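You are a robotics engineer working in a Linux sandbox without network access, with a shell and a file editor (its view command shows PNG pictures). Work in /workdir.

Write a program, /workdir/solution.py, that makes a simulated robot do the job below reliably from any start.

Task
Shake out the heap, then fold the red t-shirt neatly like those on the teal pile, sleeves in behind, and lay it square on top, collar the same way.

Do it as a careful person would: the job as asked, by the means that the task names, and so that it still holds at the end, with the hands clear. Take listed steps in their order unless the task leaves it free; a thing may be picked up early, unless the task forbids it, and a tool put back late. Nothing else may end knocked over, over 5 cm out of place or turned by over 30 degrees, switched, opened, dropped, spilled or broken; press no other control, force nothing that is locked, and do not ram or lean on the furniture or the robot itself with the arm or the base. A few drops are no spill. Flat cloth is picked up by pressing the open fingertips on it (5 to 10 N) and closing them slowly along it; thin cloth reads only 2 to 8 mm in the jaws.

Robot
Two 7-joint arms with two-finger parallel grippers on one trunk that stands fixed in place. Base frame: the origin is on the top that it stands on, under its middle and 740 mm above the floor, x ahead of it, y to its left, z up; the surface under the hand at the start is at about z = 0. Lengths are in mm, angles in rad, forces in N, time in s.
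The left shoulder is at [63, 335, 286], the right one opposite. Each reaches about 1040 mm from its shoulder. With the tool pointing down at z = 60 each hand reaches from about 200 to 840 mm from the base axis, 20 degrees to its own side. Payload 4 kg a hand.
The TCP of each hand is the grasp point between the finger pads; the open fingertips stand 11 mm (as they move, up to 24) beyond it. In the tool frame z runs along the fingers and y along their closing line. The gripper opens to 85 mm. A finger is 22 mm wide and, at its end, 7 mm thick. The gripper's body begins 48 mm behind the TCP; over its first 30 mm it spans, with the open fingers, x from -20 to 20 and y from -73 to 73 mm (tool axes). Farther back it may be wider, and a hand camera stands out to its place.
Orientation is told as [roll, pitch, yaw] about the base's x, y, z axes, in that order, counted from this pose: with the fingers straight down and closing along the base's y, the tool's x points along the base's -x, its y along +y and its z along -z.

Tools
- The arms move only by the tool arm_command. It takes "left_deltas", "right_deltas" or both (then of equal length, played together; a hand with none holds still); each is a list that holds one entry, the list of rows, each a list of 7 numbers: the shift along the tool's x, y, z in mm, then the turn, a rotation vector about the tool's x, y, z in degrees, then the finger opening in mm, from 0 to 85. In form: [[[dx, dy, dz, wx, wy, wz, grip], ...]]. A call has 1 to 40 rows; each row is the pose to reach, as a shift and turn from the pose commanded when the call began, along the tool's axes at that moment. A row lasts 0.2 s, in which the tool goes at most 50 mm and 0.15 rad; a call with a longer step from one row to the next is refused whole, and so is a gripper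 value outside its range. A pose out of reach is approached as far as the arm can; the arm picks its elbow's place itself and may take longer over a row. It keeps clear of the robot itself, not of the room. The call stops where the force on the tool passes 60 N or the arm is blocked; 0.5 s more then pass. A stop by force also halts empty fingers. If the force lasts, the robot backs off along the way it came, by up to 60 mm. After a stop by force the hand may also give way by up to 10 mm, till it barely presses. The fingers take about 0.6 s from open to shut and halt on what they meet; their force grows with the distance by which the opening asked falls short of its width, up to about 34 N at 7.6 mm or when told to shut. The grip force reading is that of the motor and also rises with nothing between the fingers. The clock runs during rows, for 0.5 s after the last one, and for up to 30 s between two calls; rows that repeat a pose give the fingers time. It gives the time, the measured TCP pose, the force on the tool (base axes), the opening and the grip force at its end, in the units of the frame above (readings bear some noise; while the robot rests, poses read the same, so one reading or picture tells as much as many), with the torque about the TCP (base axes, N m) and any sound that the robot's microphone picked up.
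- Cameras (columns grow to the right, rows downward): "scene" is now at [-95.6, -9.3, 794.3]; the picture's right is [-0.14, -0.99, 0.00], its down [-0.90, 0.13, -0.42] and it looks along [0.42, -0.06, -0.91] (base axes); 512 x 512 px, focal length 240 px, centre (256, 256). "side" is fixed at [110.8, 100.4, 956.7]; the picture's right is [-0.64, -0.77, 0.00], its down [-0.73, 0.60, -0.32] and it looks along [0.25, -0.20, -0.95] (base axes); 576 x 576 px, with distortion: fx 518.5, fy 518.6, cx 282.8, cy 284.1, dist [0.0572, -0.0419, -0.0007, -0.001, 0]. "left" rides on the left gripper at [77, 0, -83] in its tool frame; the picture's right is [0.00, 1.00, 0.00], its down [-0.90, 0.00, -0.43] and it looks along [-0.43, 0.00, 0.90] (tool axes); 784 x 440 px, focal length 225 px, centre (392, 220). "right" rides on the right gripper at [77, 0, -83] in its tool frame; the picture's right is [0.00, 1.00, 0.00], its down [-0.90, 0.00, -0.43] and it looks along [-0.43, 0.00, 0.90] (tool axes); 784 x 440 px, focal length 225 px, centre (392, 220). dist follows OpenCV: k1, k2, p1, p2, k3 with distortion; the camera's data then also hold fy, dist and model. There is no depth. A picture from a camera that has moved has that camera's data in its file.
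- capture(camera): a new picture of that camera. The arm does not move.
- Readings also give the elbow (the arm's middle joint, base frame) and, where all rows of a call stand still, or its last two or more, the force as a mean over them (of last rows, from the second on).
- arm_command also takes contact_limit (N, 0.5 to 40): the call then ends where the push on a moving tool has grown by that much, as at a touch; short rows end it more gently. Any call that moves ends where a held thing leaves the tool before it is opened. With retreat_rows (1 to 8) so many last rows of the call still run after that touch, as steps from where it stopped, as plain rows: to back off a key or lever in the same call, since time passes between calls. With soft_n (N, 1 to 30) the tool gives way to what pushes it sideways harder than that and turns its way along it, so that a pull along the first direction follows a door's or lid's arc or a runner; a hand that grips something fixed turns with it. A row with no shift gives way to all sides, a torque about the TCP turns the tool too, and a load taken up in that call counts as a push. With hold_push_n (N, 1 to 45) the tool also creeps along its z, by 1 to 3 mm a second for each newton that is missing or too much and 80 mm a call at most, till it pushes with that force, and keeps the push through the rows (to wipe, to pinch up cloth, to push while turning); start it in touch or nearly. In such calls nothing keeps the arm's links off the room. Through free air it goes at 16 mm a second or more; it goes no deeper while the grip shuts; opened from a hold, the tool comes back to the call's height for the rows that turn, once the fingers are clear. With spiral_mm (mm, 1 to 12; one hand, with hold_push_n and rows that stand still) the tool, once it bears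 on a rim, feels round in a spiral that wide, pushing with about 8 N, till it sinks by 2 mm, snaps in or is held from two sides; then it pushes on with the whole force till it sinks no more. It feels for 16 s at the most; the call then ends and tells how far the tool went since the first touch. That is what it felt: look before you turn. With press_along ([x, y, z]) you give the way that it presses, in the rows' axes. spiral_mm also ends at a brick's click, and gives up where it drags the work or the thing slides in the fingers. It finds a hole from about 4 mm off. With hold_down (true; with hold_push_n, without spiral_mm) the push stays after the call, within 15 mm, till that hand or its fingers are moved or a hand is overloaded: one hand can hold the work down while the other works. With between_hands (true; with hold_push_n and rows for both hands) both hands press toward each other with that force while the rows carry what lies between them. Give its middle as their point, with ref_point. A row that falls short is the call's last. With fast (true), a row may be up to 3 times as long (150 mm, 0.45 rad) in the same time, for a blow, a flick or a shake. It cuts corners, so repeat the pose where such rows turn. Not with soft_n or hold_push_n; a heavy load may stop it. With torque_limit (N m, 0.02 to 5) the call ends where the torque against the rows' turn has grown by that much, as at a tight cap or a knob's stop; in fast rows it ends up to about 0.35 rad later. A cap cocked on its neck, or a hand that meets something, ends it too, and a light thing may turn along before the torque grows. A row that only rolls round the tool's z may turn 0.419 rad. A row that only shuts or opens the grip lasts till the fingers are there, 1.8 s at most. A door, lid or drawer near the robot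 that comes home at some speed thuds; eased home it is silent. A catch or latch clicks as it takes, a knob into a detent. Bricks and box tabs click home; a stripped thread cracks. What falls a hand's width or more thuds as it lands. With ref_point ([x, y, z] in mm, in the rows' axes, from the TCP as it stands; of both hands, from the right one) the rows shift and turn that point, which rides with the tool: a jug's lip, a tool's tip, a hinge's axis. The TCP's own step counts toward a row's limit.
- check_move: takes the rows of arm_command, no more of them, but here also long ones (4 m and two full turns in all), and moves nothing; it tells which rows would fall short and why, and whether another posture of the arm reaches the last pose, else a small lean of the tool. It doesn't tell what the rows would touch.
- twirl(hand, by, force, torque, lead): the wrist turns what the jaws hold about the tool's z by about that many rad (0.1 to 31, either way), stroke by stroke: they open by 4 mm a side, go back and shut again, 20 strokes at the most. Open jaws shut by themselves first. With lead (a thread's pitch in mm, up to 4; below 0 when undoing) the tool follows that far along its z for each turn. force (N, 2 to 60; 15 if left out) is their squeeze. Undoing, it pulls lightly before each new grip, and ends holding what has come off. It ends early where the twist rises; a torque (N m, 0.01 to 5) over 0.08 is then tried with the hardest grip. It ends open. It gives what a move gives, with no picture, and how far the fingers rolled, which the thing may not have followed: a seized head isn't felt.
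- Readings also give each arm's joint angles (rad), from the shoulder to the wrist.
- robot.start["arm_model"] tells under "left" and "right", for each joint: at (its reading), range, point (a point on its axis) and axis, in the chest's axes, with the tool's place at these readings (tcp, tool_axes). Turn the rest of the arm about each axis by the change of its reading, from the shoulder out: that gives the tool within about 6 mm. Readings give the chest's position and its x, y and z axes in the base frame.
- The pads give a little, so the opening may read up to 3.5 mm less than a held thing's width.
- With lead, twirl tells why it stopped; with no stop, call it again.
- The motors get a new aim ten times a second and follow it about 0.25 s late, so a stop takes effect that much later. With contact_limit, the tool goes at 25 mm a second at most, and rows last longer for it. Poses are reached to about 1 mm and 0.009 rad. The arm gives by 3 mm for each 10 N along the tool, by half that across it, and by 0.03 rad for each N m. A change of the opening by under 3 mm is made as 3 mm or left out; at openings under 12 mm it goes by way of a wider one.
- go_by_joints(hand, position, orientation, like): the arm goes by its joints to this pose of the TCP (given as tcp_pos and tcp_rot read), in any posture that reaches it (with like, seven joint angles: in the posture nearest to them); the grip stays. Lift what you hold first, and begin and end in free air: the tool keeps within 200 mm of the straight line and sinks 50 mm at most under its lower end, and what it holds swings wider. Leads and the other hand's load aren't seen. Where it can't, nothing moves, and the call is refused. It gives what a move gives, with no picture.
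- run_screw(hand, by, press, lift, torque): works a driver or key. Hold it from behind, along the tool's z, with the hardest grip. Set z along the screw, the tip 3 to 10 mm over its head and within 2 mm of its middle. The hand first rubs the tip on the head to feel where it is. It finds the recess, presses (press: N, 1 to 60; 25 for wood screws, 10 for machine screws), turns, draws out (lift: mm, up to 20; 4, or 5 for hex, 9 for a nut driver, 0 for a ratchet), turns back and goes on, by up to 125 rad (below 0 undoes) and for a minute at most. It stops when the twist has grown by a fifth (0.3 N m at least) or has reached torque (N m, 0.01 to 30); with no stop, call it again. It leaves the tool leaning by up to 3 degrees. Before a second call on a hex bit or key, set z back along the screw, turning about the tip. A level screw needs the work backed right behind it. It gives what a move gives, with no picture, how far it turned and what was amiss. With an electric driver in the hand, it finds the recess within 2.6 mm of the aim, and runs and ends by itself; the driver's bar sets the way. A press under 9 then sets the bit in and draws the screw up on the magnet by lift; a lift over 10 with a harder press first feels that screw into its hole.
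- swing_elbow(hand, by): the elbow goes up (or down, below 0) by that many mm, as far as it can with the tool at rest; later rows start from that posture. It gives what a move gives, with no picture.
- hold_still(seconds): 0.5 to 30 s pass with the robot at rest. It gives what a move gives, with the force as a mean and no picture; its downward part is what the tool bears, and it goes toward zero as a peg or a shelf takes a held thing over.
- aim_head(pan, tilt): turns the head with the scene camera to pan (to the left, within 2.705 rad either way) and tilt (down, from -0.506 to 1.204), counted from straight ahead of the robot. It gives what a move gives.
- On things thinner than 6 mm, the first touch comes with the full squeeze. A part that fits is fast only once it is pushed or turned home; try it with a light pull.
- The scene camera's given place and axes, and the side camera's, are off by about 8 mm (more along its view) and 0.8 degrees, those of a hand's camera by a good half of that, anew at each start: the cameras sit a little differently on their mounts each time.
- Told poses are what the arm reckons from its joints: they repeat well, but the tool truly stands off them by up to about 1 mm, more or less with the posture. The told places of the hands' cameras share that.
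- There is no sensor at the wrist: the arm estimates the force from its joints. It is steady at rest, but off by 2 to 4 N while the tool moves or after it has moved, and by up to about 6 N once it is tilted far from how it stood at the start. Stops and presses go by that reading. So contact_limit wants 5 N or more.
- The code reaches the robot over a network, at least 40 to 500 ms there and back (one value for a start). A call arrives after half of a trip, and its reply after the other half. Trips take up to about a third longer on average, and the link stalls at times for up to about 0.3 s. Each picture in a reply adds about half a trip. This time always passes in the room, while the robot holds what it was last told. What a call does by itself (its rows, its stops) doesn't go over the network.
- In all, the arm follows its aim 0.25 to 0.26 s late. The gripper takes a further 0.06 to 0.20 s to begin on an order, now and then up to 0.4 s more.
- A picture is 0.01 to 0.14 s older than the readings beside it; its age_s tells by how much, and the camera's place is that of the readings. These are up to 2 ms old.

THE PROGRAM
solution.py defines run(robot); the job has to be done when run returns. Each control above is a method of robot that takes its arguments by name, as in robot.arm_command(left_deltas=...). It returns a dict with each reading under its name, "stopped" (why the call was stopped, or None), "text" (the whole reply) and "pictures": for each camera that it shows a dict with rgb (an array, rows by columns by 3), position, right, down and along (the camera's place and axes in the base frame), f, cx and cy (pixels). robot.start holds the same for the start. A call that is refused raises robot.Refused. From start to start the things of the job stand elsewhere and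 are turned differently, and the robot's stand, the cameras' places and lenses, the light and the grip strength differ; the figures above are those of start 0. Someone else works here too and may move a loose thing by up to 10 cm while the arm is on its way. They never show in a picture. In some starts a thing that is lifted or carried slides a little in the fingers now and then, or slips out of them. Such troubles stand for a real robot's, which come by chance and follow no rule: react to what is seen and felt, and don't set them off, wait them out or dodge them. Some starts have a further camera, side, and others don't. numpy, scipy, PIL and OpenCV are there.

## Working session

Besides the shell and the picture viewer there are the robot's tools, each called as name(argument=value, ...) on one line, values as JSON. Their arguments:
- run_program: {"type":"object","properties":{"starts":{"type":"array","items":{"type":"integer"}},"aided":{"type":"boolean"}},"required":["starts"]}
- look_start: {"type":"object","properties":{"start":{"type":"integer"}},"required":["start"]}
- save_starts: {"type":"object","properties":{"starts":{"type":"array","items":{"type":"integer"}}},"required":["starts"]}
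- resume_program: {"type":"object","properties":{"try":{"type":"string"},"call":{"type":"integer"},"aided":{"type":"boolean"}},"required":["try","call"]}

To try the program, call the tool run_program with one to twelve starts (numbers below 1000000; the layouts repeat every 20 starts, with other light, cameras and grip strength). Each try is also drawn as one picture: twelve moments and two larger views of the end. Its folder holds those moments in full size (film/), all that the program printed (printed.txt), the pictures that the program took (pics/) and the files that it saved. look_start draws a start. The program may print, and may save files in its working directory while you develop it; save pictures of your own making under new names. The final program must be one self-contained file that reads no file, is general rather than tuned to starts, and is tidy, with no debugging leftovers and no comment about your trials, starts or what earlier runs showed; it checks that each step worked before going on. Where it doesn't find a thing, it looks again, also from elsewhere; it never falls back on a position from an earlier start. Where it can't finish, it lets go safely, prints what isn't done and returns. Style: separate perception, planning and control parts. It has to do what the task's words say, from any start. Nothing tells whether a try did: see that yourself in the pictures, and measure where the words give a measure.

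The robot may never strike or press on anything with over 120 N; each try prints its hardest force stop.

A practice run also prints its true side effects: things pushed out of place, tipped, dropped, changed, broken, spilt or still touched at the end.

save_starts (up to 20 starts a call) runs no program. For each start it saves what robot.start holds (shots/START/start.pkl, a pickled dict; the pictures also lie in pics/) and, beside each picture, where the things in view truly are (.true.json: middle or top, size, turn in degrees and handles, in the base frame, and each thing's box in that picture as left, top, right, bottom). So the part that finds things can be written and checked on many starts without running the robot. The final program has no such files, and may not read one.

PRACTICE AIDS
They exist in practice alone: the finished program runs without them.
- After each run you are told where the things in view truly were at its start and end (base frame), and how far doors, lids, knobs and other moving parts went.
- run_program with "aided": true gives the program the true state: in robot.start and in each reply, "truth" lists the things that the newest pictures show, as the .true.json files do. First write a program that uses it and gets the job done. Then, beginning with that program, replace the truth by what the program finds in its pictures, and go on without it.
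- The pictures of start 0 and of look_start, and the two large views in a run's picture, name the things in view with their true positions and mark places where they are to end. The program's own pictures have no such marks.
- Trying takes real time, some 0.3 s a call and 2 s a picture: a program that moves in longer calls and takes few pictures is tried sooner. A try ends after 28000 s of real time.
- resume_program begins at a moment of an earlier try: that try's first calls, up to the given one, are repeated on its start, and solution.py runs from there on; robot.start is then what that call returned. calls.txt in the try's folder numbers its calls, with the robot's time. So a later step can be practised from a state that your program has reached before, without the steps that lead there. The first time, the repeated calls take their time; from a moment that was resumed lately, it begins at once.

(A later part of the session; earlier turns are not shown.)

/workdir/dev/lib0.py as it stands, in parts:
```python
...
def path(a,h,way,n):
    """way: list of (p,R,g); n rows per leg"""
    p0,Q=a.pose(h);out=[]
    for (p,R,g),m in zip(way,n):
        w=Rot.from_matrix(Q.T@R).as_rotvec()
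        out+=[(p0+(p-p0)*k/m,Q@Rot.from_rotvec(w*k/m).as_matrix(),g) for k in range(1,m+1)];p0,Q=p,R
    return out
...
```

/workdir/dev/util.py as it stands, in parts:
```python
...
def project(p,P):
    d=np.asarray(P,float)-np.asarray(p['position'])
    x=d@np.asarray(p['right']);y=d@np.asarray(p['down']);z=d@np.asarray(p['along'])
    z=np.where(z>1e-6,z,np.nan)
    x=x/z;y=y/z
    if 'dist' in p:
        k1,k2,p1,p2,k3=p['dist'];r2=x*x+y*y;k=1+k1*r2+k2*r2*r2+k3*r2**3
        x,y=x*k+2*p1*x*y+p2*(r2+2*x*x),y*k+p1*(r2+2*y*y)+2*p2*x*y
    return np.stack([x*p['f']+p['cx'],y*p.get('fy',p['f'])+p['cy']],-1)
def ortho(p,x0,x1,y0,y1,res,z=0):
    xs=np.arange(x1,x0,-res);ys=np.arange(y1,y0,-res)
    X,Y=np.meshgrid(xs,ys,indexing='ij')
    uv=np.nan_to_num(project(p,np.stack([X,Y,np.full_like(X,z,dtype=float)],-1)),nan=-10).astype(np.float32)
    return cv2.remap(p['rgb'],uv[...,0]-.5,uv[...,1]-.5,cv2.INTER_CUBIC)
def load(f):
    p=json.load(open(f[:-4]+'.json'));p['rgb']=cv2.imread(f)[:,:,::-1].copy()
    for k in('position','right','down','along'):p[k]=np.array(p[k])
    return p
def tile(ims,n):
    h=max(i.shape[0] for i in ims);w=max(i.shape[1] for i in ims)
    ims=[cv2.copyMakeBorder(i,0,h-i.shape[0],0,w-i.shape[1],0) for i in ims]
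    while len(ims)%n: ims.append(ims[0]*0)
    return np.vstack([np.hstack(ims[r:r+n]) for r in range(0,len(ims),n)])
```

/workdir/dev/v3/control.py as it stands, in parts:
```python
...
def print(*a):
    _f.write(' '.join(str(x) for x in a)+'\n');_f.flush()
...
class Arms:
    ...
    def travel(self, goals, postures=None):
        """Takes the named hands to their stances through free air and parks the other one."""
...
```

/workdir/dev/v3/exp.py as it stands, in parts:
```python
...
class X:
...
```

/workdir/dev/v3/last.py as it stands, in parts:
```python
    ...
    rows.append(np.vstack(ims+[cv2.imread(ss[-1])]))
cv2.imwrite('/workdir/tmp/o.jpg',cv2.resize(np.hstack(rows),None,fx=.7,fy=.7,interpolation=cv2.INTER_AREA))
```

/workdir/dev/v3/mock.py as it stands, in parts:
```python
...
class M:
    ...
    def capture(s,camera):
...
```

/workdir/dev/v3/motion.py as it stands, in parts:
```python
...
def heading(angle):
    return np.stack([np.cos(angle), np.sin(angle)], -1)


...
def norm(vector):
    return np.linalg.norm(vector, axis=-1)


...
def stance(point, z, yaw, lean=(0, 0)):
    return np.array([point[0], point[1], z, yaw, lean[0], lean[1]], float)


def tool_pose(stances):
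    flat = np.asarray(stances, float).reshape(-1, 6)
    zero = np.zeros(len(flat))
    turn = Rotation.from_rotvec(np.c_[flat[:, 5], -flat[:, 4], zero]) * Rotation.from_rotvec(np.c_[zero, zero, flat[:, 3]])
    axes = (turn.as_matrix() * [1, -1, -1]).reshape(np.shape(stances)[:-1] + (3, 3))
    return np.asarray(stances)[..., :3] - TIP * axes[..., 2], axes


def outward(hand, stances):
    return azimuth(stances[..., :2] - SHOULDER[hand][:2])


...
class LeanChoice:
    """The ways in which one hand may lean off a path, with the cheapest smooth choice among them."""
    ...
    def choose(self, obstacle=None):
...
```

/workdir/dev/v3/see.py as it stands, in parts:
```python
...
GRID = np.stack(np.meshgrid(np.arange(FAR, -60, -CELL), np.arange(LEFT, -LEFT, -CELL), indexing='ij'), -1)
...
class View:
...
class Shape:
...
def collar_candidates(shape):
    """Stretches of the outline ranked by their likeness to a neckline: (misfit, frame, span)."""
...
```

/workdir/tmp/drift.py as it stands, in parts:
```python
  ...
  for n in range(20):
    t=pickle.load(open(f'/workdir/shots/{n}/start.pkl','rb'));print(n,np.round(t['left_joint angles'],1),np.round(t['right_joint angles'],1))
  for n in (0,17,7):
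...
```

```bash
cd /workdir; cat > solution.py <<'E'
import sys; sys.path.insert(0,'/workdir/dev/v3')
from exp import *
from exp import print
import pickle
def run(robot):
    try: main(robot)
    except Exception: print(traceback.format_exc())
def viewpoint(hand,centre,height,dy=0):
    yaw=outward(hand,centre)+dy
    s=stance(centre,0,yaw,.2*heading(yaw));tcp,axes=tool_pose(s)
    s[:3]+=np.r_[centre,height]-tcp-axes@[77,0,-83]
    return LeanChoice(hand,s[None],np.ones(1),False).choose()
def main(robot):
    x=X(robot);out=[]
    V=View(robot.start['pictures']['scene'],42);pc=Shape(V.teal&(norm(GRID-[350,0])<600)).points.mean(0);hc=Shape(V.red&(norm(GRID-[250,0])<400)).points.mean(0)
    for c,H,hands in((pc,380,None),(hc,420,HANDS)):
        opts={h:viewpoint(h,c,H) for h in HANDS};print(c,{h:(o.cost,o.path) for h,o in opts.items()})
        for h in hands or [min(opts,key=lambda h:opts[h].cost)]:
            x.a.travel({h:opts[h].path[0]});r=robot.capture(camera=h);out.append((c,h,r['pictures'][h],r['truth']))
    pickle.dump((robot.start,out),open('survey.pkl','wb'))
E
```

```text
(no output)
```

run_program(starts=[101,102,108,109,111,113,100,110,115,117,119,104], aided=true)

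```text
start 101: the program ran to its end; ended at 26 s after 8 calls; force stops 0; side effects: none; picture: runs/022_start101/film.png
truly, at the start (base frame, mm): small red t-shirt middle [454.0, 90.0, 33.0], its own corners (two of the hem, then the upper outer ends) [[530.0, 94.0, 2.0], [468.0, 89.0, 2.0], [414.0, 192.0, 1.0], [509.0, 20.0, 1.0]], the middle of its top edge [371.0, 103.0, 9.0], 19% lying open; folded teal t-shirt middle [298.0, -350.0, 31.0], turned -110.0 degrees; folded teal t-shirt middle [296.0, -344.0, 10.0], turned -112.0 degrees
truly, at the end (base frame, mm): small red t-shirt middle [454.0, 90.0, 33.0], its own corners (two of the hem, then the upper outer ends) [[530.0, 94.0, 2.0], [468.0, 89.0, 2.0], [414.0, 192.0, 1.0], [509.0, 20.0, 1.0]], the middle of its top edge [371.0, 103.0, 9.0], 19% lying open

start 102: the program ran to its end; ended at 29 s after 8 calls; force stops 0; side effects: none; picture: runs/022_start102/film.png
truly, at the start (base frame, mm): small red t-shirt middle [258.0, 102.0, 33.0], its own corners (two of the hem, then the upper outer ends) [[308.0, 158.0, 2.0], [268.0, 111.0, 2.0], [156.0, 146.0, 1.0], [345.0, 91.0, 1.0]], the middle of its top edge [189.0, 52.0, 9.0], 19% lying open; folded teal t-shirt middle [449.0, -286.0, 31.0], turned -29.0 degrees; folded teal t-shirt middle [442.0, -281.0, 10.0], turned -31.0 degrees
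truly, at the end (base frame, mm): small red t-shirt middle [258.0, 102.0, 33.0], its own corners (two of the hem, then the upper outer ends) [[308.0, 158.0, 2.0], [268.0, 111.0, 2.0], [156.0, 146.0, 1.0], [345.0, 91.0, 1.0]], the middle of its top edge [189.0, 52.0, 9.0], 19% lying open

start 108: the program ran to its end; ended at 31 s after 9 calls; force stops 0; side effects: none; picture: runs/022_start108/film.png
truly, at the start (base frame, mm): small red t-shirt middle [258.0, 102.0, 33.0], its own corners (two of the hem, then the upper outer ends) [[308.0, 158.0, 2.0], [268.0, 111.0, 2.0], [156.0, 146.0, 1.0], [345.0, 91.0, 1.0]], the middle of its top edge [189.0, 52.0, 9.0], 19% lying open; folded teal t-shirt middle [459.0, -317.0, 31.0], turned -26.0 degrees
truly, at the end (base frame, mm): small red t-shirt middle [258.0, 102.0, 33.0], its own corners (two of the hem, then the upper outer ends) [[308.0, 158.0, 2.0], [268.0, 111.0, 2.0], [156.0, 146.0, 1.0], [345.0, 91.0, 1.0]], the middle of its top edge [189.0, 52.0, 9.0], 19% lying open

start 109: the program ran to its end; ended at 33 s after 9 calls; force stops 0; side effects: none; picture: runs/022_start109/film.png
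truly, at the start (base frame, mm): small red t-shirt middle [252.0, 54.0, 33.0], its own corners (two of the hem, then the upper outer ends) [[201.0, -2.0, 2.0], [241.0, 45.0, 2.0], [353.0, 10.0, 1.0], [164.0, 64.0, 1.0]], the middle of its top edge [320.0, 104.0, 9.0], 20% lying open; folded teal t-shirt middle [488.0, -411.0, 31.0], turned -35.0 degrees; folded teal t-shirt middle [481.0, -405.0, 10.0], turned -37.0 degrees
truly, at the end (base frame, mm): small red t-shirt middle [252.0, 54.0, 33.0], its own corners (two of the hem, then the upper outer ends) [[201.0, -2.0, 2.0], [241.0, 45.0, 2.0], [353.0, 10.0, 1.0], [164.0, 64.0, 1.0]], the middle of its top edge [320.0, 104.0, 9.0], 20% lying open

start 111: the program ran to its end; ended at 29 s after 8 calls; force stops 0; side effects: none; picture: runs/022_start111/film.png
truly, at the start (base frame, mm): small red t-shirt middle [258.0, 102.0, 33.0], its own corners (two of the hem, then the upper outer ends) [[308.0, 158.0, 2.0], [268.0, 111.0, 2.0], [156.0, 146.0, 1.0], [345.0, 91.0, 1.0]], the middle of its top edge [189.0, 52.0, 9.0], 19% lying open; folded teal t-shirt middle [440.0, -305.0, 31.0], turned -33.0 degrees; folded teal t-shirt middle [433.0, -299.0, 10.0], turned -36.0 degrees
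truly, at the end (base frame, mm): small red t-shirt middle [258.0, 102.0, 33.0], its own corners (two of the hem, then the upper outer ends) [[308.0, 158.0, 2.0], [268.0, 111.0, 2.0], [156.0, 146.0, 1.0], [345.0, 91.0, 1.0]], the middle of its top edge [189.0, 52.0, 9.0], 19% lying open

start 113: the program ran to its end; ended at 27 s after 8 calls; force stops 0; side effects: none; picture: runs/022_start113/film.png
truly, at the start (base frame, mm): small red t-shirt middle [466.0, 10.0, 33.0], its own corners (two of the hem, then the upper outer ends) [[391.0, 6.0, 2.0], [452.0, 11.0, 2.0], [506.0, -93.0, 1.0], [411.0, 80.0, 1.0]], the middle of its top edge [549.0, -3.0, 9.0], 20% lying open; folded teal t-shirt middle [296.0, -418.0, 31.0], turned -99.0 degrees; folded teal t-shirt middle [294.0, -420.0, 10.0], turned -101.0 degrees
truly, at the end (base frame, mm): small red t-shirt middle [466.0, 10.0, 33.0], its own corners (two of the hem, then the upper outer ends) [[391.0, 6.0, 2.0], [452.0, 11.0, 2.0], [506.0, -93.0, 1.0], [411.0, 80.0, 1.0]], the middle of its top edge [549.0, -3.0, 9.0], 20% lying open

start 100: the program ran to its end; ended at 30 s after 8 calls; force stops 0; side effects: none; picture: runs/022_start100/film.png
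truly, at the start (base frame, mm): small red t-shirt middle [196.0, -40.0, 33.0], its own corners (two of the hem, then the upper outer ends) [[121.0, -44.0, 2.0], [182.0, -39.0, 2.0], [236.0, -142.0, 1.0], [141.0, 30.0, 1.0]], the middle of its top edge [279.0, -53.0, 9.0], 19% lying open
truly, at the end (base frame, mm): small red t-shirt middle [196.0, -40.0, 33.0], its own corners (two of the hem, then the upper outer ends) [[121.0, -44.0, 2.0], [182.0, -39.0, 2.0], [236.0, -142.0, 1.0], [141.0, 30.0, 1.0]], the middle of its top edge [279.0, -53.0, 9.0], 19% lying open; folded teal t-shirt middle [342.0, 458.0, 31.0], turned 103.0 degrees; folded teal t-shirt middle [343.0, 448.0, 10.0], turned 101.0 degrees

start 110: the program ran to its end; ended at 29 s after 8 calls; force stops 0; side effects: none; picture: runs/022_start110/film.png
truly, at the start (base frame, mm): small red t-shirt middle [196.0, -40.0, 33.0], its own corners (two of the hem, then the upper outer ends) [[121.0, -44.0, 2.0], [182.0, -39.0, 2.0], [236.0, -142.0, 1.0], [141.0, 30.0, 1.0]], the middle of its top edge [279.0, -53.0, 9.0], 19% lying open; folded teal t-shirt middle [356.0, 338.0, 31.0], turned 70.0 degrees; folded teal t-shirt middle [358.0, 331.0, 10.0], turned 67.0 degrees
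truly, at the end (base frame, mm): small red t-shirt middle [196.0, -40.0, 33.0], its own corners (two of the hem, then the upper outer ends) [[121.0, -44.0, 2.0], [182.0, -39.0, 2.0], [236.0, -142.0, 1.0], [141.0, 30.0, 1.0]], the middle of its top edge [279.0, -53.0, 9.0], 19% lying open; folded teal t-shirt middle [356.0, 338.0, 31.0], turned 70.0 degrees; folded teal t-shirt middle [358.0, 331.0, 10.0], turned 67.0 degrees

start 115: the program ran to its end; ended at 33 s after 8 calls; force stops 0; side effects: none; picture: runs/022_start115/film.png
truly, at the start (base frame, mm): small red t-shirt middle [196.0, -40.0, 33.0], its own corners (two of the hem, then the upper outer ends) [[121.0, -44.0, 2.0], [182.0, -39.0, 2.0], [236.0, -142.0, 1.0], [141.0, 30.0, 1.0]], the middle of its top edge [279.0, -53.0, 9.0], 19% lying open
truly, at the end (base frame, mm): small red t-shirt middle [196.0, -40.0, 33.0], its own corners (two of the hem, then the upper outer ends) [[121.0, -44.0, 2.0], [182.0, -39.0, 2.0], [236.0, -142.0, 1.0], [141.0, 30.0, 1.0]], the middle of its top edge [279.0, -53.0, 9.0], 19% lying open; folded teal t-shirt middle [334.0, 411.0, 31.0], turned 97.0 degrees; folded teal t-shirt middle [334.0, 403.0, 10.0], turned 95.0 degrees

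start 117: the program ran to its end; ended at 31 s after 8 calls; force stops 0; side effects: none; picture: runs/022_start117/film.png
truly, at the start (base frame, mm): small red t-shirt middle [196.0, -40.0, 33.0], its own corners (two of the hem, then the upper outer ends) [[121.0, -44.0, 2.0], [182.0, -39.0, 2.0], [236.0, -142.0, 1.0], [141.0, 30.0, 1.0]], the middle of its top edge [279.0, -53.0, 9.0], 19% lying open
truly, at the end (base frame, mm): small red t-shirt middle [196.0, -40.0, 33.0], its own corners (two of the hem, then the upper outer ends) [[121.0, -44.0, 2.0], [182.0, -39.0, 2.0], [236.0, -142.0, 1.0], [141.0, 30.0, 1.0]], the middle of its top edge [279.0, -53.0, 9.0], 19% lying open; folded teal t-shirt middle [351.0, 417.0, 31.0], turned 64.0 degrees; folded teal t-shirt middle [353.0, 409.0, 10.0], turned 61.0 degrees

start 119: the program ran to its end; ended at 31 s after 8 calls; force stops 0; side effects: none; picture: runs/022_start119/film.png
truly, at the start (base frame, mm): small red t-shirt middle [196.0, -40.0, 33.0], its own corners (two of the hem, then the upper outer ends) [[121.0, -44.0, 2.0], [182.0, -39.0, 2.0], [236.0, -142.0, 1.0], [141.0, 30.0, 1.0]], the middle of its top edge [279.0, -53.0, 9.0], 19% lying open
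truly, at the end (base frame, mm): small red t-shirt middle [196.0, -40.0, 33.0], its own corners (two of the hem, then the upper outer ends) [[121.0, -44.0, 2.0], [182.0, -39.0, 2.0], [236.0, -142.0, 1.0], [141.0, 30.0, 1.0]], the middle of its top edge [279.0, -53.0, 9.0], 19% lying open; folded teal t-shirt middle [362.0, 350.0, 31.0], turned 69.0 degrees; folded teal t-shirt middle [363.0, 342.0, 10.0], turned 66.0 degrees

start 104: the program ran to its end; ended at 29 s after 8 calls; force stops 0; side effects: none; picture: runs/022_start104/film.png
truly, at the start (base frame, mm): small red t-shirt middle [196.0, -40.0, 33.0], its own corners (two of the hem, then the upper outer ends) [[121.0, -44.0, 2.0], [182.0, -39.0, 2.0], [236.0, -142.0, 1.0], [141.0, 30.0, 1.0]], the middle of its top edge [279.0, -53.0, 9.0], 19% lying open
truly, at the end (base frame, mm): small red t-shirt middle [196.0, -40.0, 33.0], its own corners (two of the hem, then the upper outer ends) [[121.0, -44.0, 2.0], [182.0, -39.0, 2.0], [236.0, -142.0, 1.0], [141.0, 30.0, 1.0]], the middle of its top edge [279.0, -53.0, 9.0], 19% lying open; folded teal t-shirt middle [335.0, 443.0, 31.0], turned 99.0 degrees; folded teal t-shirt middle [335.0, 435.0, 10.0], turned 96.0 degrees
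```

```bash
cd /workdir; cat > /tmp/pv.py <<'E'
import sys; sys.path.insert(0,'/workdir/dev/v3');sys.path.insert(0,'/workdir/dev')
import pickle,numpy as np,cv2,glob
from see import *
from util import tile,ortho
ims=[];hs=[]
for f in sorted(glob.glob('/workdir/runs/022_start*/survey.pkl')):
    st,out=pickle.load(open(f,'rb'));c,h,p,T=out[0]
    im=ortho(p,c[0]-160,c[0]+160,c[1]-160,c[1]+160,1.,42)[:,:,::-1].copy()
    V=View(p,42);S=Shape(V.teal)
    for q in S.outline: im[int(np.clip(c[0]+160-q[0],0,319)),int(np.clip(c[1]+160-q[1],0,319))]=(0,0,255)
    r=cv2.minAreaRect(S.points.astype(np.float32));t=[t for t in T if 'neck' not in t]
    print(f[-14:-11],h,np.round(r[0]),np.round(r[1]),round(r[2],1),[(k['centre'][:2],k['yaw']) for k in t],np.round(collar_candidates(S)[0][0],1),np.round(collar_candidates(S)[1][0],1))
    cv2.putText(im,f[-14:-11],(5,20),0,.7,(0,255,255),2);ims.append(im)
cv2.imwrite('/workdir/tmp/o.jpg',tile(ims,6))
E
python3 /tmp/pv.py
```

```text
100 left [339. 459.] [208. 170.] 14.0 [([342.0, 458.0], 103.0), ([343.0, 448.0], 101.0)] 2.5 5.6
101 left [ 291. -346.] [172. 208.] 71.6 [([298.0, -350.0], -110.0), ([296.0, -344.0], -112.0)] 2.4 5.7
102 left [ 449. -289.] [206. 171.] 62.1 [([449.0, -286.0], -29.0), ([442.0, -281.0], -31.0)] 2.9 5.9
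104 left [337. 445.] [214. 176.] 9.7 [([335.0, 443.0], 99.0), ([335.0, 435.0], 96.0)] 2.3 5.5
108 right [ 454. -317.] [212. 176.] 64.0 [([459.0, -317.0], -26.0), ([453.0, -315.0], -29.0)] 2.4 5.8
109 right [ 490. -414.] [208. 173.] 55.6 [([488.0, -411.0], -35.0), ([481.0, -405.0], -37.0)] 2.5 5.7
110 left [359. 340.] [175. 213.] 71.6 [([356.0, 338.0], 70.0), ([358.0, 331.0], 67.0)] 2.5 5.8
111 left [ 438. -305.] [213. 177.] 57.7 [([440.0, -305.0], -33.0), ([433.0, -299.0], -36.0)] 2.4 5.9
113 left [ 293. -414.] [171. 206.] 81.2 [([296.0, -418.0], -99.0), ([294.0, -420.0], -101.0)] 2.5 5.7
115 left [337. 412.] [209. 173.] 7.9 [([334.0, 411.0], 97.0), ([334.0, 403.0], 95.0)] 2.5 5.7
117 left [349. 413.] [178. 213.] 64.0 [([351.0, 417.0], 64.0), ([353.0, 409.0], 61.0)] 2.3 5.8
119 left [369. 348.] [176. 213.] 69.1 [([362.0, 350.0], 69.0), ([363.0, 342.0], 66.0)] 2.6 5.8
```

View /workdir/tmp/o.jpg

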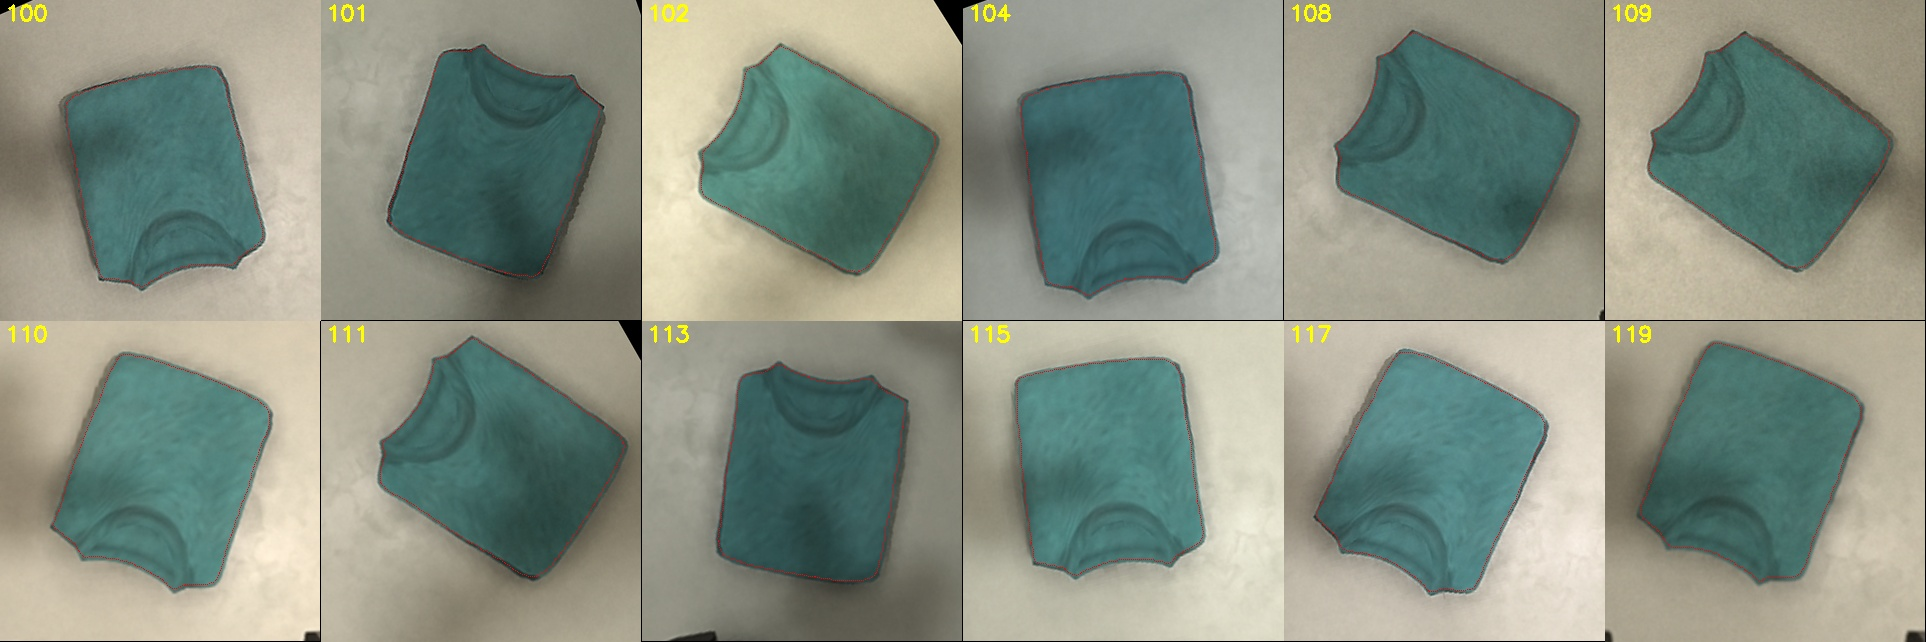

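```bash
mkdir -p /workdir/dev/v4 && cd /workdir/dev/v4 && cat > a_geometry.py <<'E'
"""Shakes out a red t-shirt, folds it and lays it on the pile of teal ones.

The shirt is drawn out, shaken and spread face up. One side is folded behind while it is turned over, then the
other side, then the collar half over the hem half. The bundle is slid onto the pile by one long edge. Every step
is checked in a picture; a step that failed is repeated, and a fold that is not neat is shaken out again.

Lengths are in mm and angles in rad, in the robot's base frame.
A frame (x, y, angle) has its origin at the collar and points toward the hem; a point in it is (across, along).
A stance (x, y, z, yaw, lean x, lean y) places the fingertips; the jaws close at right angles to the yaw.
"""
import itertools
from collections import namedtuple

import cv2
import numpy as np
from scipy.ndimage import gaussian_filter1d, map_coordinates
from scipy.spatial.transform import Rotation

PI = np.pi
SHIRT_LENGTH, SHIRT_WIDTH, SHIRT_AREA = 435., 315., 147e3
FOLDED_WIDTH, FOLDED_LENGTH, PILE_HEIGHT = 184., 218., 42.
SIDES = np.array([1., -1.])


class Trouble(Exception):
    """A step did not go as planned."""


# ======================================================================================================================
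# Geometry
# ======================================================================================================================

def wrap(angle):
    return (angle + PI) % (2 * PI) - PI


def heading(angle):
    return np.stack([np.cos(angle), np.sin(angle)], -1)


def azimuth(vector):
    return np.arctan2(vector[..., 1], vector[..., 0])


def norm(vector):
    return np.linalg.norm(vector, axis=-1)


def unit(vector):
    return vector / np.maximum(norm(vector), 1e-9)[..., None]


def across(vector):
    return np.stack([-vector[..., 1], vector[..., 0]], -1)


def place(frame, points):
    frame, points = np.asarray(frame, float), np.asarray(points, float)
    along = heading(frame[..., 2])
    return frame[..., :2] + points[..., :1] * across(along) + points[..., 1:] * along


def local(frame, points):
    offset, along = np.asarray(points, float) - frame[:2], heading(frame[2])
    return np.stack([offset @ across(along), offset @ along], -1)


def shifted(frame, point, turn=0.):
    return np.r_[place(frame, point), frame[2] + turn]


def even_steps(line, step):
    covered = np.r_[0, np.cumsum(norm(np.diff(line, axis=0)))]
    marks = np.arange(0, covered[-1], step)
    return np.stack([np.interp(marks, covered, column) for column in line.T], 1)


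class Box(namedtuple('Box', 'frame size')):
    """A rectangle with its frame at its middle."""

    def distance(self, points):
        """How far the points lie outside it; negative within."""
        beyond = np.abs(local(self.frame, points)) - self.size / 2
        return norm(np.maximum(beyond, 0)) + np.minimum(beyond.max(-1), 0)


E
cat > b_perception.py <<'E'
# ======================================================================================================================
# Perception
# ======================================================================================================================

CELL, FAR, LEFT = 2., 900., 760.
GRID = np.stack(np.meshgrid(np.arange(FAR, -60, -CELL), np.arange(LEFT, -LEFT, -CELL), indexing='ij'), -1)
BEFORE_ROBOT = norm(GRID - [330, 0]) < 300
NECKLINE = np.array([(90, 26), (63, 14), (53, 0), (30, 10), (0, 14), (-30, 10), (-53, 0), (-63, 14), (-90, 26)], float)
EMBLEM_AREA = 3500.


def project(picture, points):
    offset = points - np.asarray(picture['position'])
    scale = picture['f'] / np.maximum(offset @ np.asarray(picture['along']), 1e-3)
    return np.stack([offset @ np.asarray(picture['right']) * scale + picture['cx'],
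                     offset @ np.asarray(picture['down']) * scale + picture['cy']], -1)


def sample(image, points):
    return map_coordinates(image, [(FAR - points[..., 0]) / CELL, (LEFT - points[..., 1]) / CELL], order=1, mode='nearest')


def disc(radius):
    size = 2 * int(round(radius / CELL)) + 1
    return cv2.getStructuringElement(cv2.MORPH_ELLIPSE, (size, size))


class View:
    """A picture laid out on a level plane, its cells sorted by their colour against that of the table."""

    def __init__(self, picture, height, table=None):
        pixels = project(picture, np.dstack([GRID, np.full(GRID.shape[:2], height)])).astype(np.float32) - .5
        rows, columns = picture['rgb'].shape[:2]
        seen = (pixels > 1).all(-1) & (pixels < [columns - 2, rows - 2]).all(-1)
        rgb = cv2.remap(picture['rgb'], np.clip(pixels, -9, 9999), None, cv2.INTER_CUBIC)
        rgb = cv2.GaussianBlur(rgb.astype(np.float32), (0, 0), .7) + 4
        beyond = np.zeros(seen.shape) if table is None else table.distance(GRID)
        pale = rgb[seen & (BEFORE_ROBOT if table is None else beyond < -20) & (rgb.max(-1) < 1.45 * rgb.min(-1))]
        if len(pale) < 500:
            raise Trouble('the table is not in the picture')
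        red, green, blue = (rgb / np.median(pale[pale.sum(1) >= np.median(pale.sum(1))], 0)).transpose(2, 0, 1)
        near = seen & (beyond < 30)
        self.yellow = near & (green > 1.6 * blue) & (red > 1.7 * blue) & (green > .6)
        self.red = near & (red > 1.55 * green) & (red > 1.5 * blue) & (green < 1.3 * blue)
        self.teal = near & (green > 1.35 * red) & (blue > 1.35 * red)
        tint = np.maximum(np.abs(np.log(red / green)), np.abs(np.log(blue / green)))
        self.bare = seen & (tint < .1) & (green > .55)
        self.floor = seen & (tint > .16) & ~(self.red | self.yellow | self.teal)
        self.hidden = ~seen | near & (tint < .2) & (green < .25)

    def shirt(self):
        return find_shape(self.red | self.yellow, self)

    def pile(self):
        return find_shape(self.teal, self)


class Shape:
    """A patch of cloth as it is seen from above."""

    def __init__(self, contour, view):
        self.mask = cv2.drawContours(np.zeros(GRID.shape[:2], np.uint8), [contour], 0, 1, -1)
        self.points = GRID[self.mask > 0]
        self.area, self.centre = len(self.points) * CELL ** 2, self.points.mean(0)
        line = gaussian_filter1d(GRID[contour[:, 0, 1], contour[:, 0, 0]], 1., axis=0, mode='wrap')
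        if (across(line) * np.roll(line, -1, 0)).sum() < 0:
            line = line[::-1]
        self.outline = even_steps(np.vstack([line, line[:1]]), CELL)
        self.cut_off = (view.hidden & (cv2.dilate(self.mask, disc(8)) > self.mask)).sum() > 25
        emblem = GRID[view.yellow & (self.mask > 0)]
        self.emblem_share = len(emblem) * CELL ** 2 / EMBLEM_AREA
        self.emblem = emblem.mean(0) if self.emblem_share > .05 else None

    def ends(self):
        rim = self.outline[::3]
        return rim[list(np.unravel_index(norm(rim[:, None] - rim).argmax(), (len(rim),) * 2))]

    def step_inside(self, tip, inset):
        """A point just inside the outline, and the direction from the outline to it."""
        inward = unit(self.points[norm(self.points - tip) < 40].mean(0) - tip)
        return tip + inward * inset, azimuth(inward)

    def corners(self):
        """The outline's corners, sharp and outlying ones first."""
        kernel = disc(40).astype(np.float32)
        share = sample(cv2.filter2D(self.mask.astype(np.float32), -1, kernel / kernel.sum()), self.outline)
        reach = norm(self.outline - self.centre)
        found = []
        for tip in self.outline[np.argsort(2 * share - reach / reach.max())]:
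            if all(norm(tip - other) > 50 for other in found):
                found.append(tip)
        return np.array(found[:7])

    def squared(self, angle):
        """The direction of its straight edges that lies nearest to an angle."""
        edges = azimuth(np.roll(self.outline, 15, 0) - self.outline)
        angle += np.angle(np.exp(4j * (edges - angle)).sum()) / 4
        for spread in (.3, .2, .2):
            offsets = wrap(4 * (edges - angle)) / 4
            angle += np.average(offsets, weights=(np.abs(offsets) < spread) + 1e-9)
        return angle

    def match(self, line):
        """Lays a line, given in a frame, on the stretch of outline that fits it best: (misfit, frame)."""
        model = even_steps(gaussian_filter1d(even_steps(line, CELL), 1.5, axis=0, mode='nearest'), CELL) @ [1j, 1]
        outline = self.outline @ [1, 1j]
        stretches = outline[(np.arange(len(outline))[:, None] + np.arange(len(model))) % len(outline)]
        middles, centred = stretches.mean(1), model - model.mean()
        turns = np.exp(1j * np.angle(stretches @ np.conj(centred)))
        misfits = np.sqrt((np.abs(stretches - middles[:, None] - turns[:, None] * centred) ** 2).mean(1))
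        best = misfits.argmin()
        origin = middles[best] - turns[best] * model.mean()
        return misfits[best], np.array([origin.real, origin.imag, np.angle(turns[best])])

    def collar(self, tolerance=3.6):
        """The frame of the neckline, if the outline shows one."""
        fits = []
        for wider in np.arange(-8., 10., 2.):
            line = NECKLINE + np.clip(NECKLINE / 53, -1, 1) * [wider, 0]
            misfit, frame = self.match(line)
            fits.append((misfit + .04 * abs(wider), frame))
        misfit, frame = min(fits, key=lambda fit: fit[0])
        return frame if misfit < tolerance else None

    def hem(self, tolerance=9.):
        """A frame at the middle of the hem that points toward the collar, if the outline shows the hem and its corners."""
        fits = [self.match(np.array([(half, 130), (half, 0), (-half, 0), (-half, 130)])) for half in np.arange(135., 170., 3.)]
        misfit, frame = min(fits, key=lambda fit: fit[0])
        return frame if misfit < tolerance else None


def find_shape(mask, view):
    mask = cv2.morphologyEx(cv2.morphologyEx(mask.astype(np.uint8), cv2.MORPH_CLOSE, disc(2)), cv2.MORPH_OPEN, disc(2))
    contour = max(cv2.findContours(mask, cv2.RETR_EXTERNAL, cv2.CHAIN_APPROX_NONE)[0], key=cv2.contourArea, default=None)
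    return Shape(contour, view) if contour is not None and cv2.contourArea(contour) * CELL ** 2 > 6000 else None


class Sheet:
    """A shape with a frame, for measuring its edges."""

    def __init__(self, shape, frame):
        self.shape, self.frame, self.angle = shape, np.array(frame, float), frame[2]
        self.rim = local(self.frame, shape.outline)
        self.length = np.median([self.bottom(a) for a in (-50, -25, 0, 25, 50)])

    def crossings(self, axis, level):
        """Where the outline meets a line across (axis 1) or along (axis 0) the sheet."""
        off = np.abs(self.rim[:, axis] - level)
        return self.rim[off < off.min() + 2, 1 - axis]

    def top(self, a):
        return self.crossings(0, a).min()

    def bottom(self, a):
        return self.crossings(0, a).max()

    def edge(self, side, first, last):
        """The distances of one side's edge from the middle line, between two levels."""
        return np.array([(side * self.crossings(1, level)).max() for level in np.linspace(first, last, 15)])

    def side(self, side, first, last):
        return np.median(self.edge(side, first, last))

    def width(self, first, last):
        return self.side(1, first, last) + self.side(-1, first, last)

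    def middle(self, first, last):
        return (self.side(1, first, last) - self.side(-1, first, last)) / 2


def oblong(shape, angle):
    """A shape with straight edges, its frame at the middle of the end from which the angle points away."""
    frame = np.r_[shape.centre, shape.squared(angle)]
    sheet = Sheet(shape, shifted(frame, (0, np.percentile(local(frame, shape.points)[:, 1], .1))))
    return Sheet(shape, shifted(sheet.frame, (sheet.middle(40, sheet.length - 20), 0)))


def find_table(view):
    """The rectangle that holds the most table top and the least floor."""
    points, weights = GRID[::3, ::3].reshape(-1, 2), (view.bare * 1. - 2 * view.floor)[::3, ::3].ravel()
    points, weights = points[weights != 0], weights[weights != 0]
    edges, best = np.arange(-1200., 1201., 6.), (-np.inf, None)
    for angle in np.radians(np.arange(0, 90)):
        frame = np.array([300., 0, angle])
        spots, limits = local(frame, points), np.array([(-200., 200.)] * 2)
        for axis in (0, 1, 0, 1):
            low, high = limits[1 - axis]
            within = (spots[:, 1 - axis] > low) & (spots[:, 1 - axis] < high)
            total = np.r_[0, np.cumsum(np.histogram(spots[within, axis], edges, weights=weights[within])[0] - .5)]
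            first, last = total[:200].argmin(), 200 + total[200:].argmax()
            limits[axis] = edges[[first, last]]
        if total[last] - total[first] > best[0]:
            best = total[last] - total[first], Box(shifted(frame, limits.mean(1)), np.ptp(limits, axis=1))
    return best[1]


def as_pile(shape):
    """The box of the top shirt on the pile, pointing away from its collar."""
    collar = shape.collar(4.5)
    if collar is None:
        return None
    sheet = oblong(shape, collar[2])
    size = np.array([sheet.width(40, sheet.length - 20), sheet.length])
    return Box(shifted(sheet.frame, (0, size[1] / 2)), size) if np.abs(size - [FOLDED_WIDTH, FOLDED_LENGTH]).max() < 35 else None


E
cat > build.py <<'E'
import sys,glob,os
d='/workdir/dev/v4/'
src=''.join(open(f).read() for f in sorted(glob.glob(d+'[a-g]_*.py'))).rstrip('\n')+'\n'
open(d+'built.py','w').write(src)
if len(sys.argv)>1:
    open('/workdir/solution.py','w').write(src+(open(d+'debug.py').read() if sys.argv[1]=='debug' else ''))
E
python3 build.py; cat > /tmp/t1.py <<'E'
import sys; sys.path.insert(0,'/workdir/dev/v4');sys.path.insert(0,'/workdir/dev')
import pickle,glob,time
from built import *
from util import tile,ortho
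ims=[]
S=[(n,pickle.load(open(f'/workdir/shots/{n}/start.pkl','rb'))) for n in range(20)]+[(f[-14:-11],pickle.load(open(f,'rb'))[0]) for f in sorted(glob.glob('/workdir/runs/022_start*/survey.pkl'))]
for n,st in S:
    p=st['pictures']['scene'];t0=time.time();V=View(p,0);T=find_table(V);t=time.time()-t0
    im=ortho(p,-60,900,-760,760,2.,0)[:,:,::-1].copy();im[V.bare]=im[V.bare]*.7+[0,70,0];im[V.floor]=im[V.floor]*.7+[70,0,0]
    im[np.abs(T.distance(GRID))<5]=(0,255,255)
    V2=View(p,20,T);a,b=V2.shirt(),V2.pile()
    print(n,np.round(T.frame,2),T.size,round(t,1),a.centre.round(),b and b.centre.round())
    cv2.putText(im,str(n),(5,40),0,1.5,(0,255,255),3);ims.append(cv2.resize(im,None,fx=.4,fy=.4,interpolation=cv2.INTER_AREA))
cv2.imwrite('/workdir/tmp/o.jpg',tile(ims,6))
for f in sorted(glob.glob('/workdir/runs/022_start*/survey.pkl')):
    st,out=pickle.load(open(f,'rb'));T=find_table(View(st['pictures']['scene'],0));c,h,p,tr=out[0];s=View(p,30,T).pile();b=as_pile(s);t=[t for t in tr if 'neck' not in t][0]
    print(f[-14:-11],s.cut_off,local(b.frame,t['centre'][:2]).round(),b.size.round(),round(np.degrees(wrap(b.frame[2]-np.radians(t['yaw']-90))),1),[(View(o[2],8,T).shirt().cut_off,View(o[2],8,T).shirt().area) for o in out[1:]])
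E
python3 /tmp/t1.py
```

```text
0 [345. 123.   0.] [1206.  798.] 0.5 [198. -48.] [346. 442.]
1 [321. -72.   0.] [1188.  750.] 0.5 [436.  96.] [ 278. -343.]
2 [ 276.79 -114.16    0.77] [1212.  840.] 0.5 [265. 112.] [ 453. -292.]
3 [342. 120.   0.] [1188.  792.] 0.5 [187. -55.] [347. 435.]
4 [345. 135.   0.] [1218.  798.] 0.5 [196. -39.] [344. 456.]
5 [327. 156.   0.] [1212.  762.] 0.5 [187. -35.] [339. 418.]
6 [351. 156.   0.] [1212.  810.] 0.4 [199. -39.] [360. 477.]
7 [333. 144.   0.] [1236.  774.] 0.4 [192. -44.] [348. 375.]
8 [ 270.3  -110.31    0.79] [1194.  846.] 0.4 [262. 118.] [ 462. -309.]
9 [ 259.69 -180.31    0.79] [1206.  804.] 0.4 [234.  55.] [ 471. -417.]
10 [336. 141.   0.] [1206.  780.] 0.6 [191. -31.] [356. 351.]
11 [ 291.51 -123.04    0.79] [1194.  810.] 0.4 [268.  99.] [ 448. -318.]
12 [324. 108.   0.] [1176.  756.] 0.4 [167. -69.] [336. 387.]
13 [ 3.3308e+02 -1.7645e+02  2.0000e-02] [1182.  804.] 0.4 [483.   5.] [ 310. -424.]
14 [342. 129.   0.] [1194.  792.] 0.4 [190. -54.] [360. 345.]
15 [339. 144.   0.] [1224.  786.] 0.5 [195. -34.] [345. 427.]
16 [3.3127e+02 1.3617e+02 3.0000e-02] [1230.  816.] 0.4 [189. -58.] [355. 394.]
17 [354. 111.   0.] [1218.  816.] 0.4 [209. -57.] [376. 407.]
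18 [333. 135.   0.] [1194.  774.] 0.4 [175. -49.] [347. 391.]
19 [345. 138.   0.] [1212.  798.] 0.4 [199. -37.] [375. 358.]
100 [351. 138.   0.] [1224.  810.] 0.4 [206. -37.] [369. 474.]
101 [342. -75.   0.] [1194.  792.] 0.4 [469.  93.] [ 303. -342.]
102 [ 295.76 -110.31    0.79] [1218.  822.] 0.4 [269. 117.] [ 465. -284.]
104 [366. 129.   0.] [1218.  816.] 0.4 [222. -43.] [373. 451.]
108 [ 274.71 -112.01    0.77] [1194.  816.] 0.4 [259. 111.] [ 457. -317.]
109 [ 293.64 -193.04    0.79] [1200.  798.] 0.4 [259.  46.] [ 497. -424.]
110 [342. 144.   0.] [1212.  792.] 0.4 [196. -32.] [365. 352.]
111 [272.42 -99.7    0.79] [1182.  792.] 0.4 [248. 115.] [ 428. -295.]
113 [ 330. -171.    0.] [1182.  768.] 0.4 [469.  10.] [ 296. -416.]
115 [333. 147.   0.] [1230.  774.] 0.4 [190. -40.] [335. 408.]
117 [339. 120.   0.] [1212.  786.] 0.4 [195. -48.] [356. 413.]
119 [339. 120.   0.] [1212.  786.] 0.4 [192. -49.] [366. 344.]
100 False [-1.  2.] [172. 210.] -0.2 [(np.False_, 26460.0), (np.False_, 26860.0)]
101 False [ 2. -8.] [174. 213.] 0.5 [(np.False_, 26948.0), (np.False_, 27004.0)]
102 False [-2. -3.] [174. 211.] 0.2 [(np.False_, 26964.0), (np.False_, 27252.0)]
104 False [-1. -2.] [179. 218.] -0.3 [(np.False_, 27660.0), (np.False_, 25636.0)]
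108 False [ 3. -3.] [178. 216.] 0.1 [(np.False_, 27688.0), (np.False_, 27920.0)]
109 False [-3. -2.] [175. 213.] 0.2 [(np.False_, 25496.0), (np.False_, 27292.0)]
110 False [-2. -3.] [177. 216.] 0.2 [(np.False_, 27772.0), (np.False_, 27524.0)]
111 False [ 1. -2.] [180. 218.] -0.1 [(np.False_, 28108.0), (np.False_, 27208.0)]
113 False [ 3. -3.] [173. 211.] 0.1 [(np.False_, 26500.0), (np.False_, 26840.0)]
115 False [-1. -4.] [176. 213.] -0.1 [(np.False_, 27180.0), (np.False_, 27368.0)]
117 False [ 3. -0.] [179. 218.] 0.5 [(np.False_, 28432.0), (np.False_, 27648.0)]
119 False [-2. -8.] [179. 217.] -0.5 [(np.False_, 28176.0), (np.False_, 26476.0)]
```

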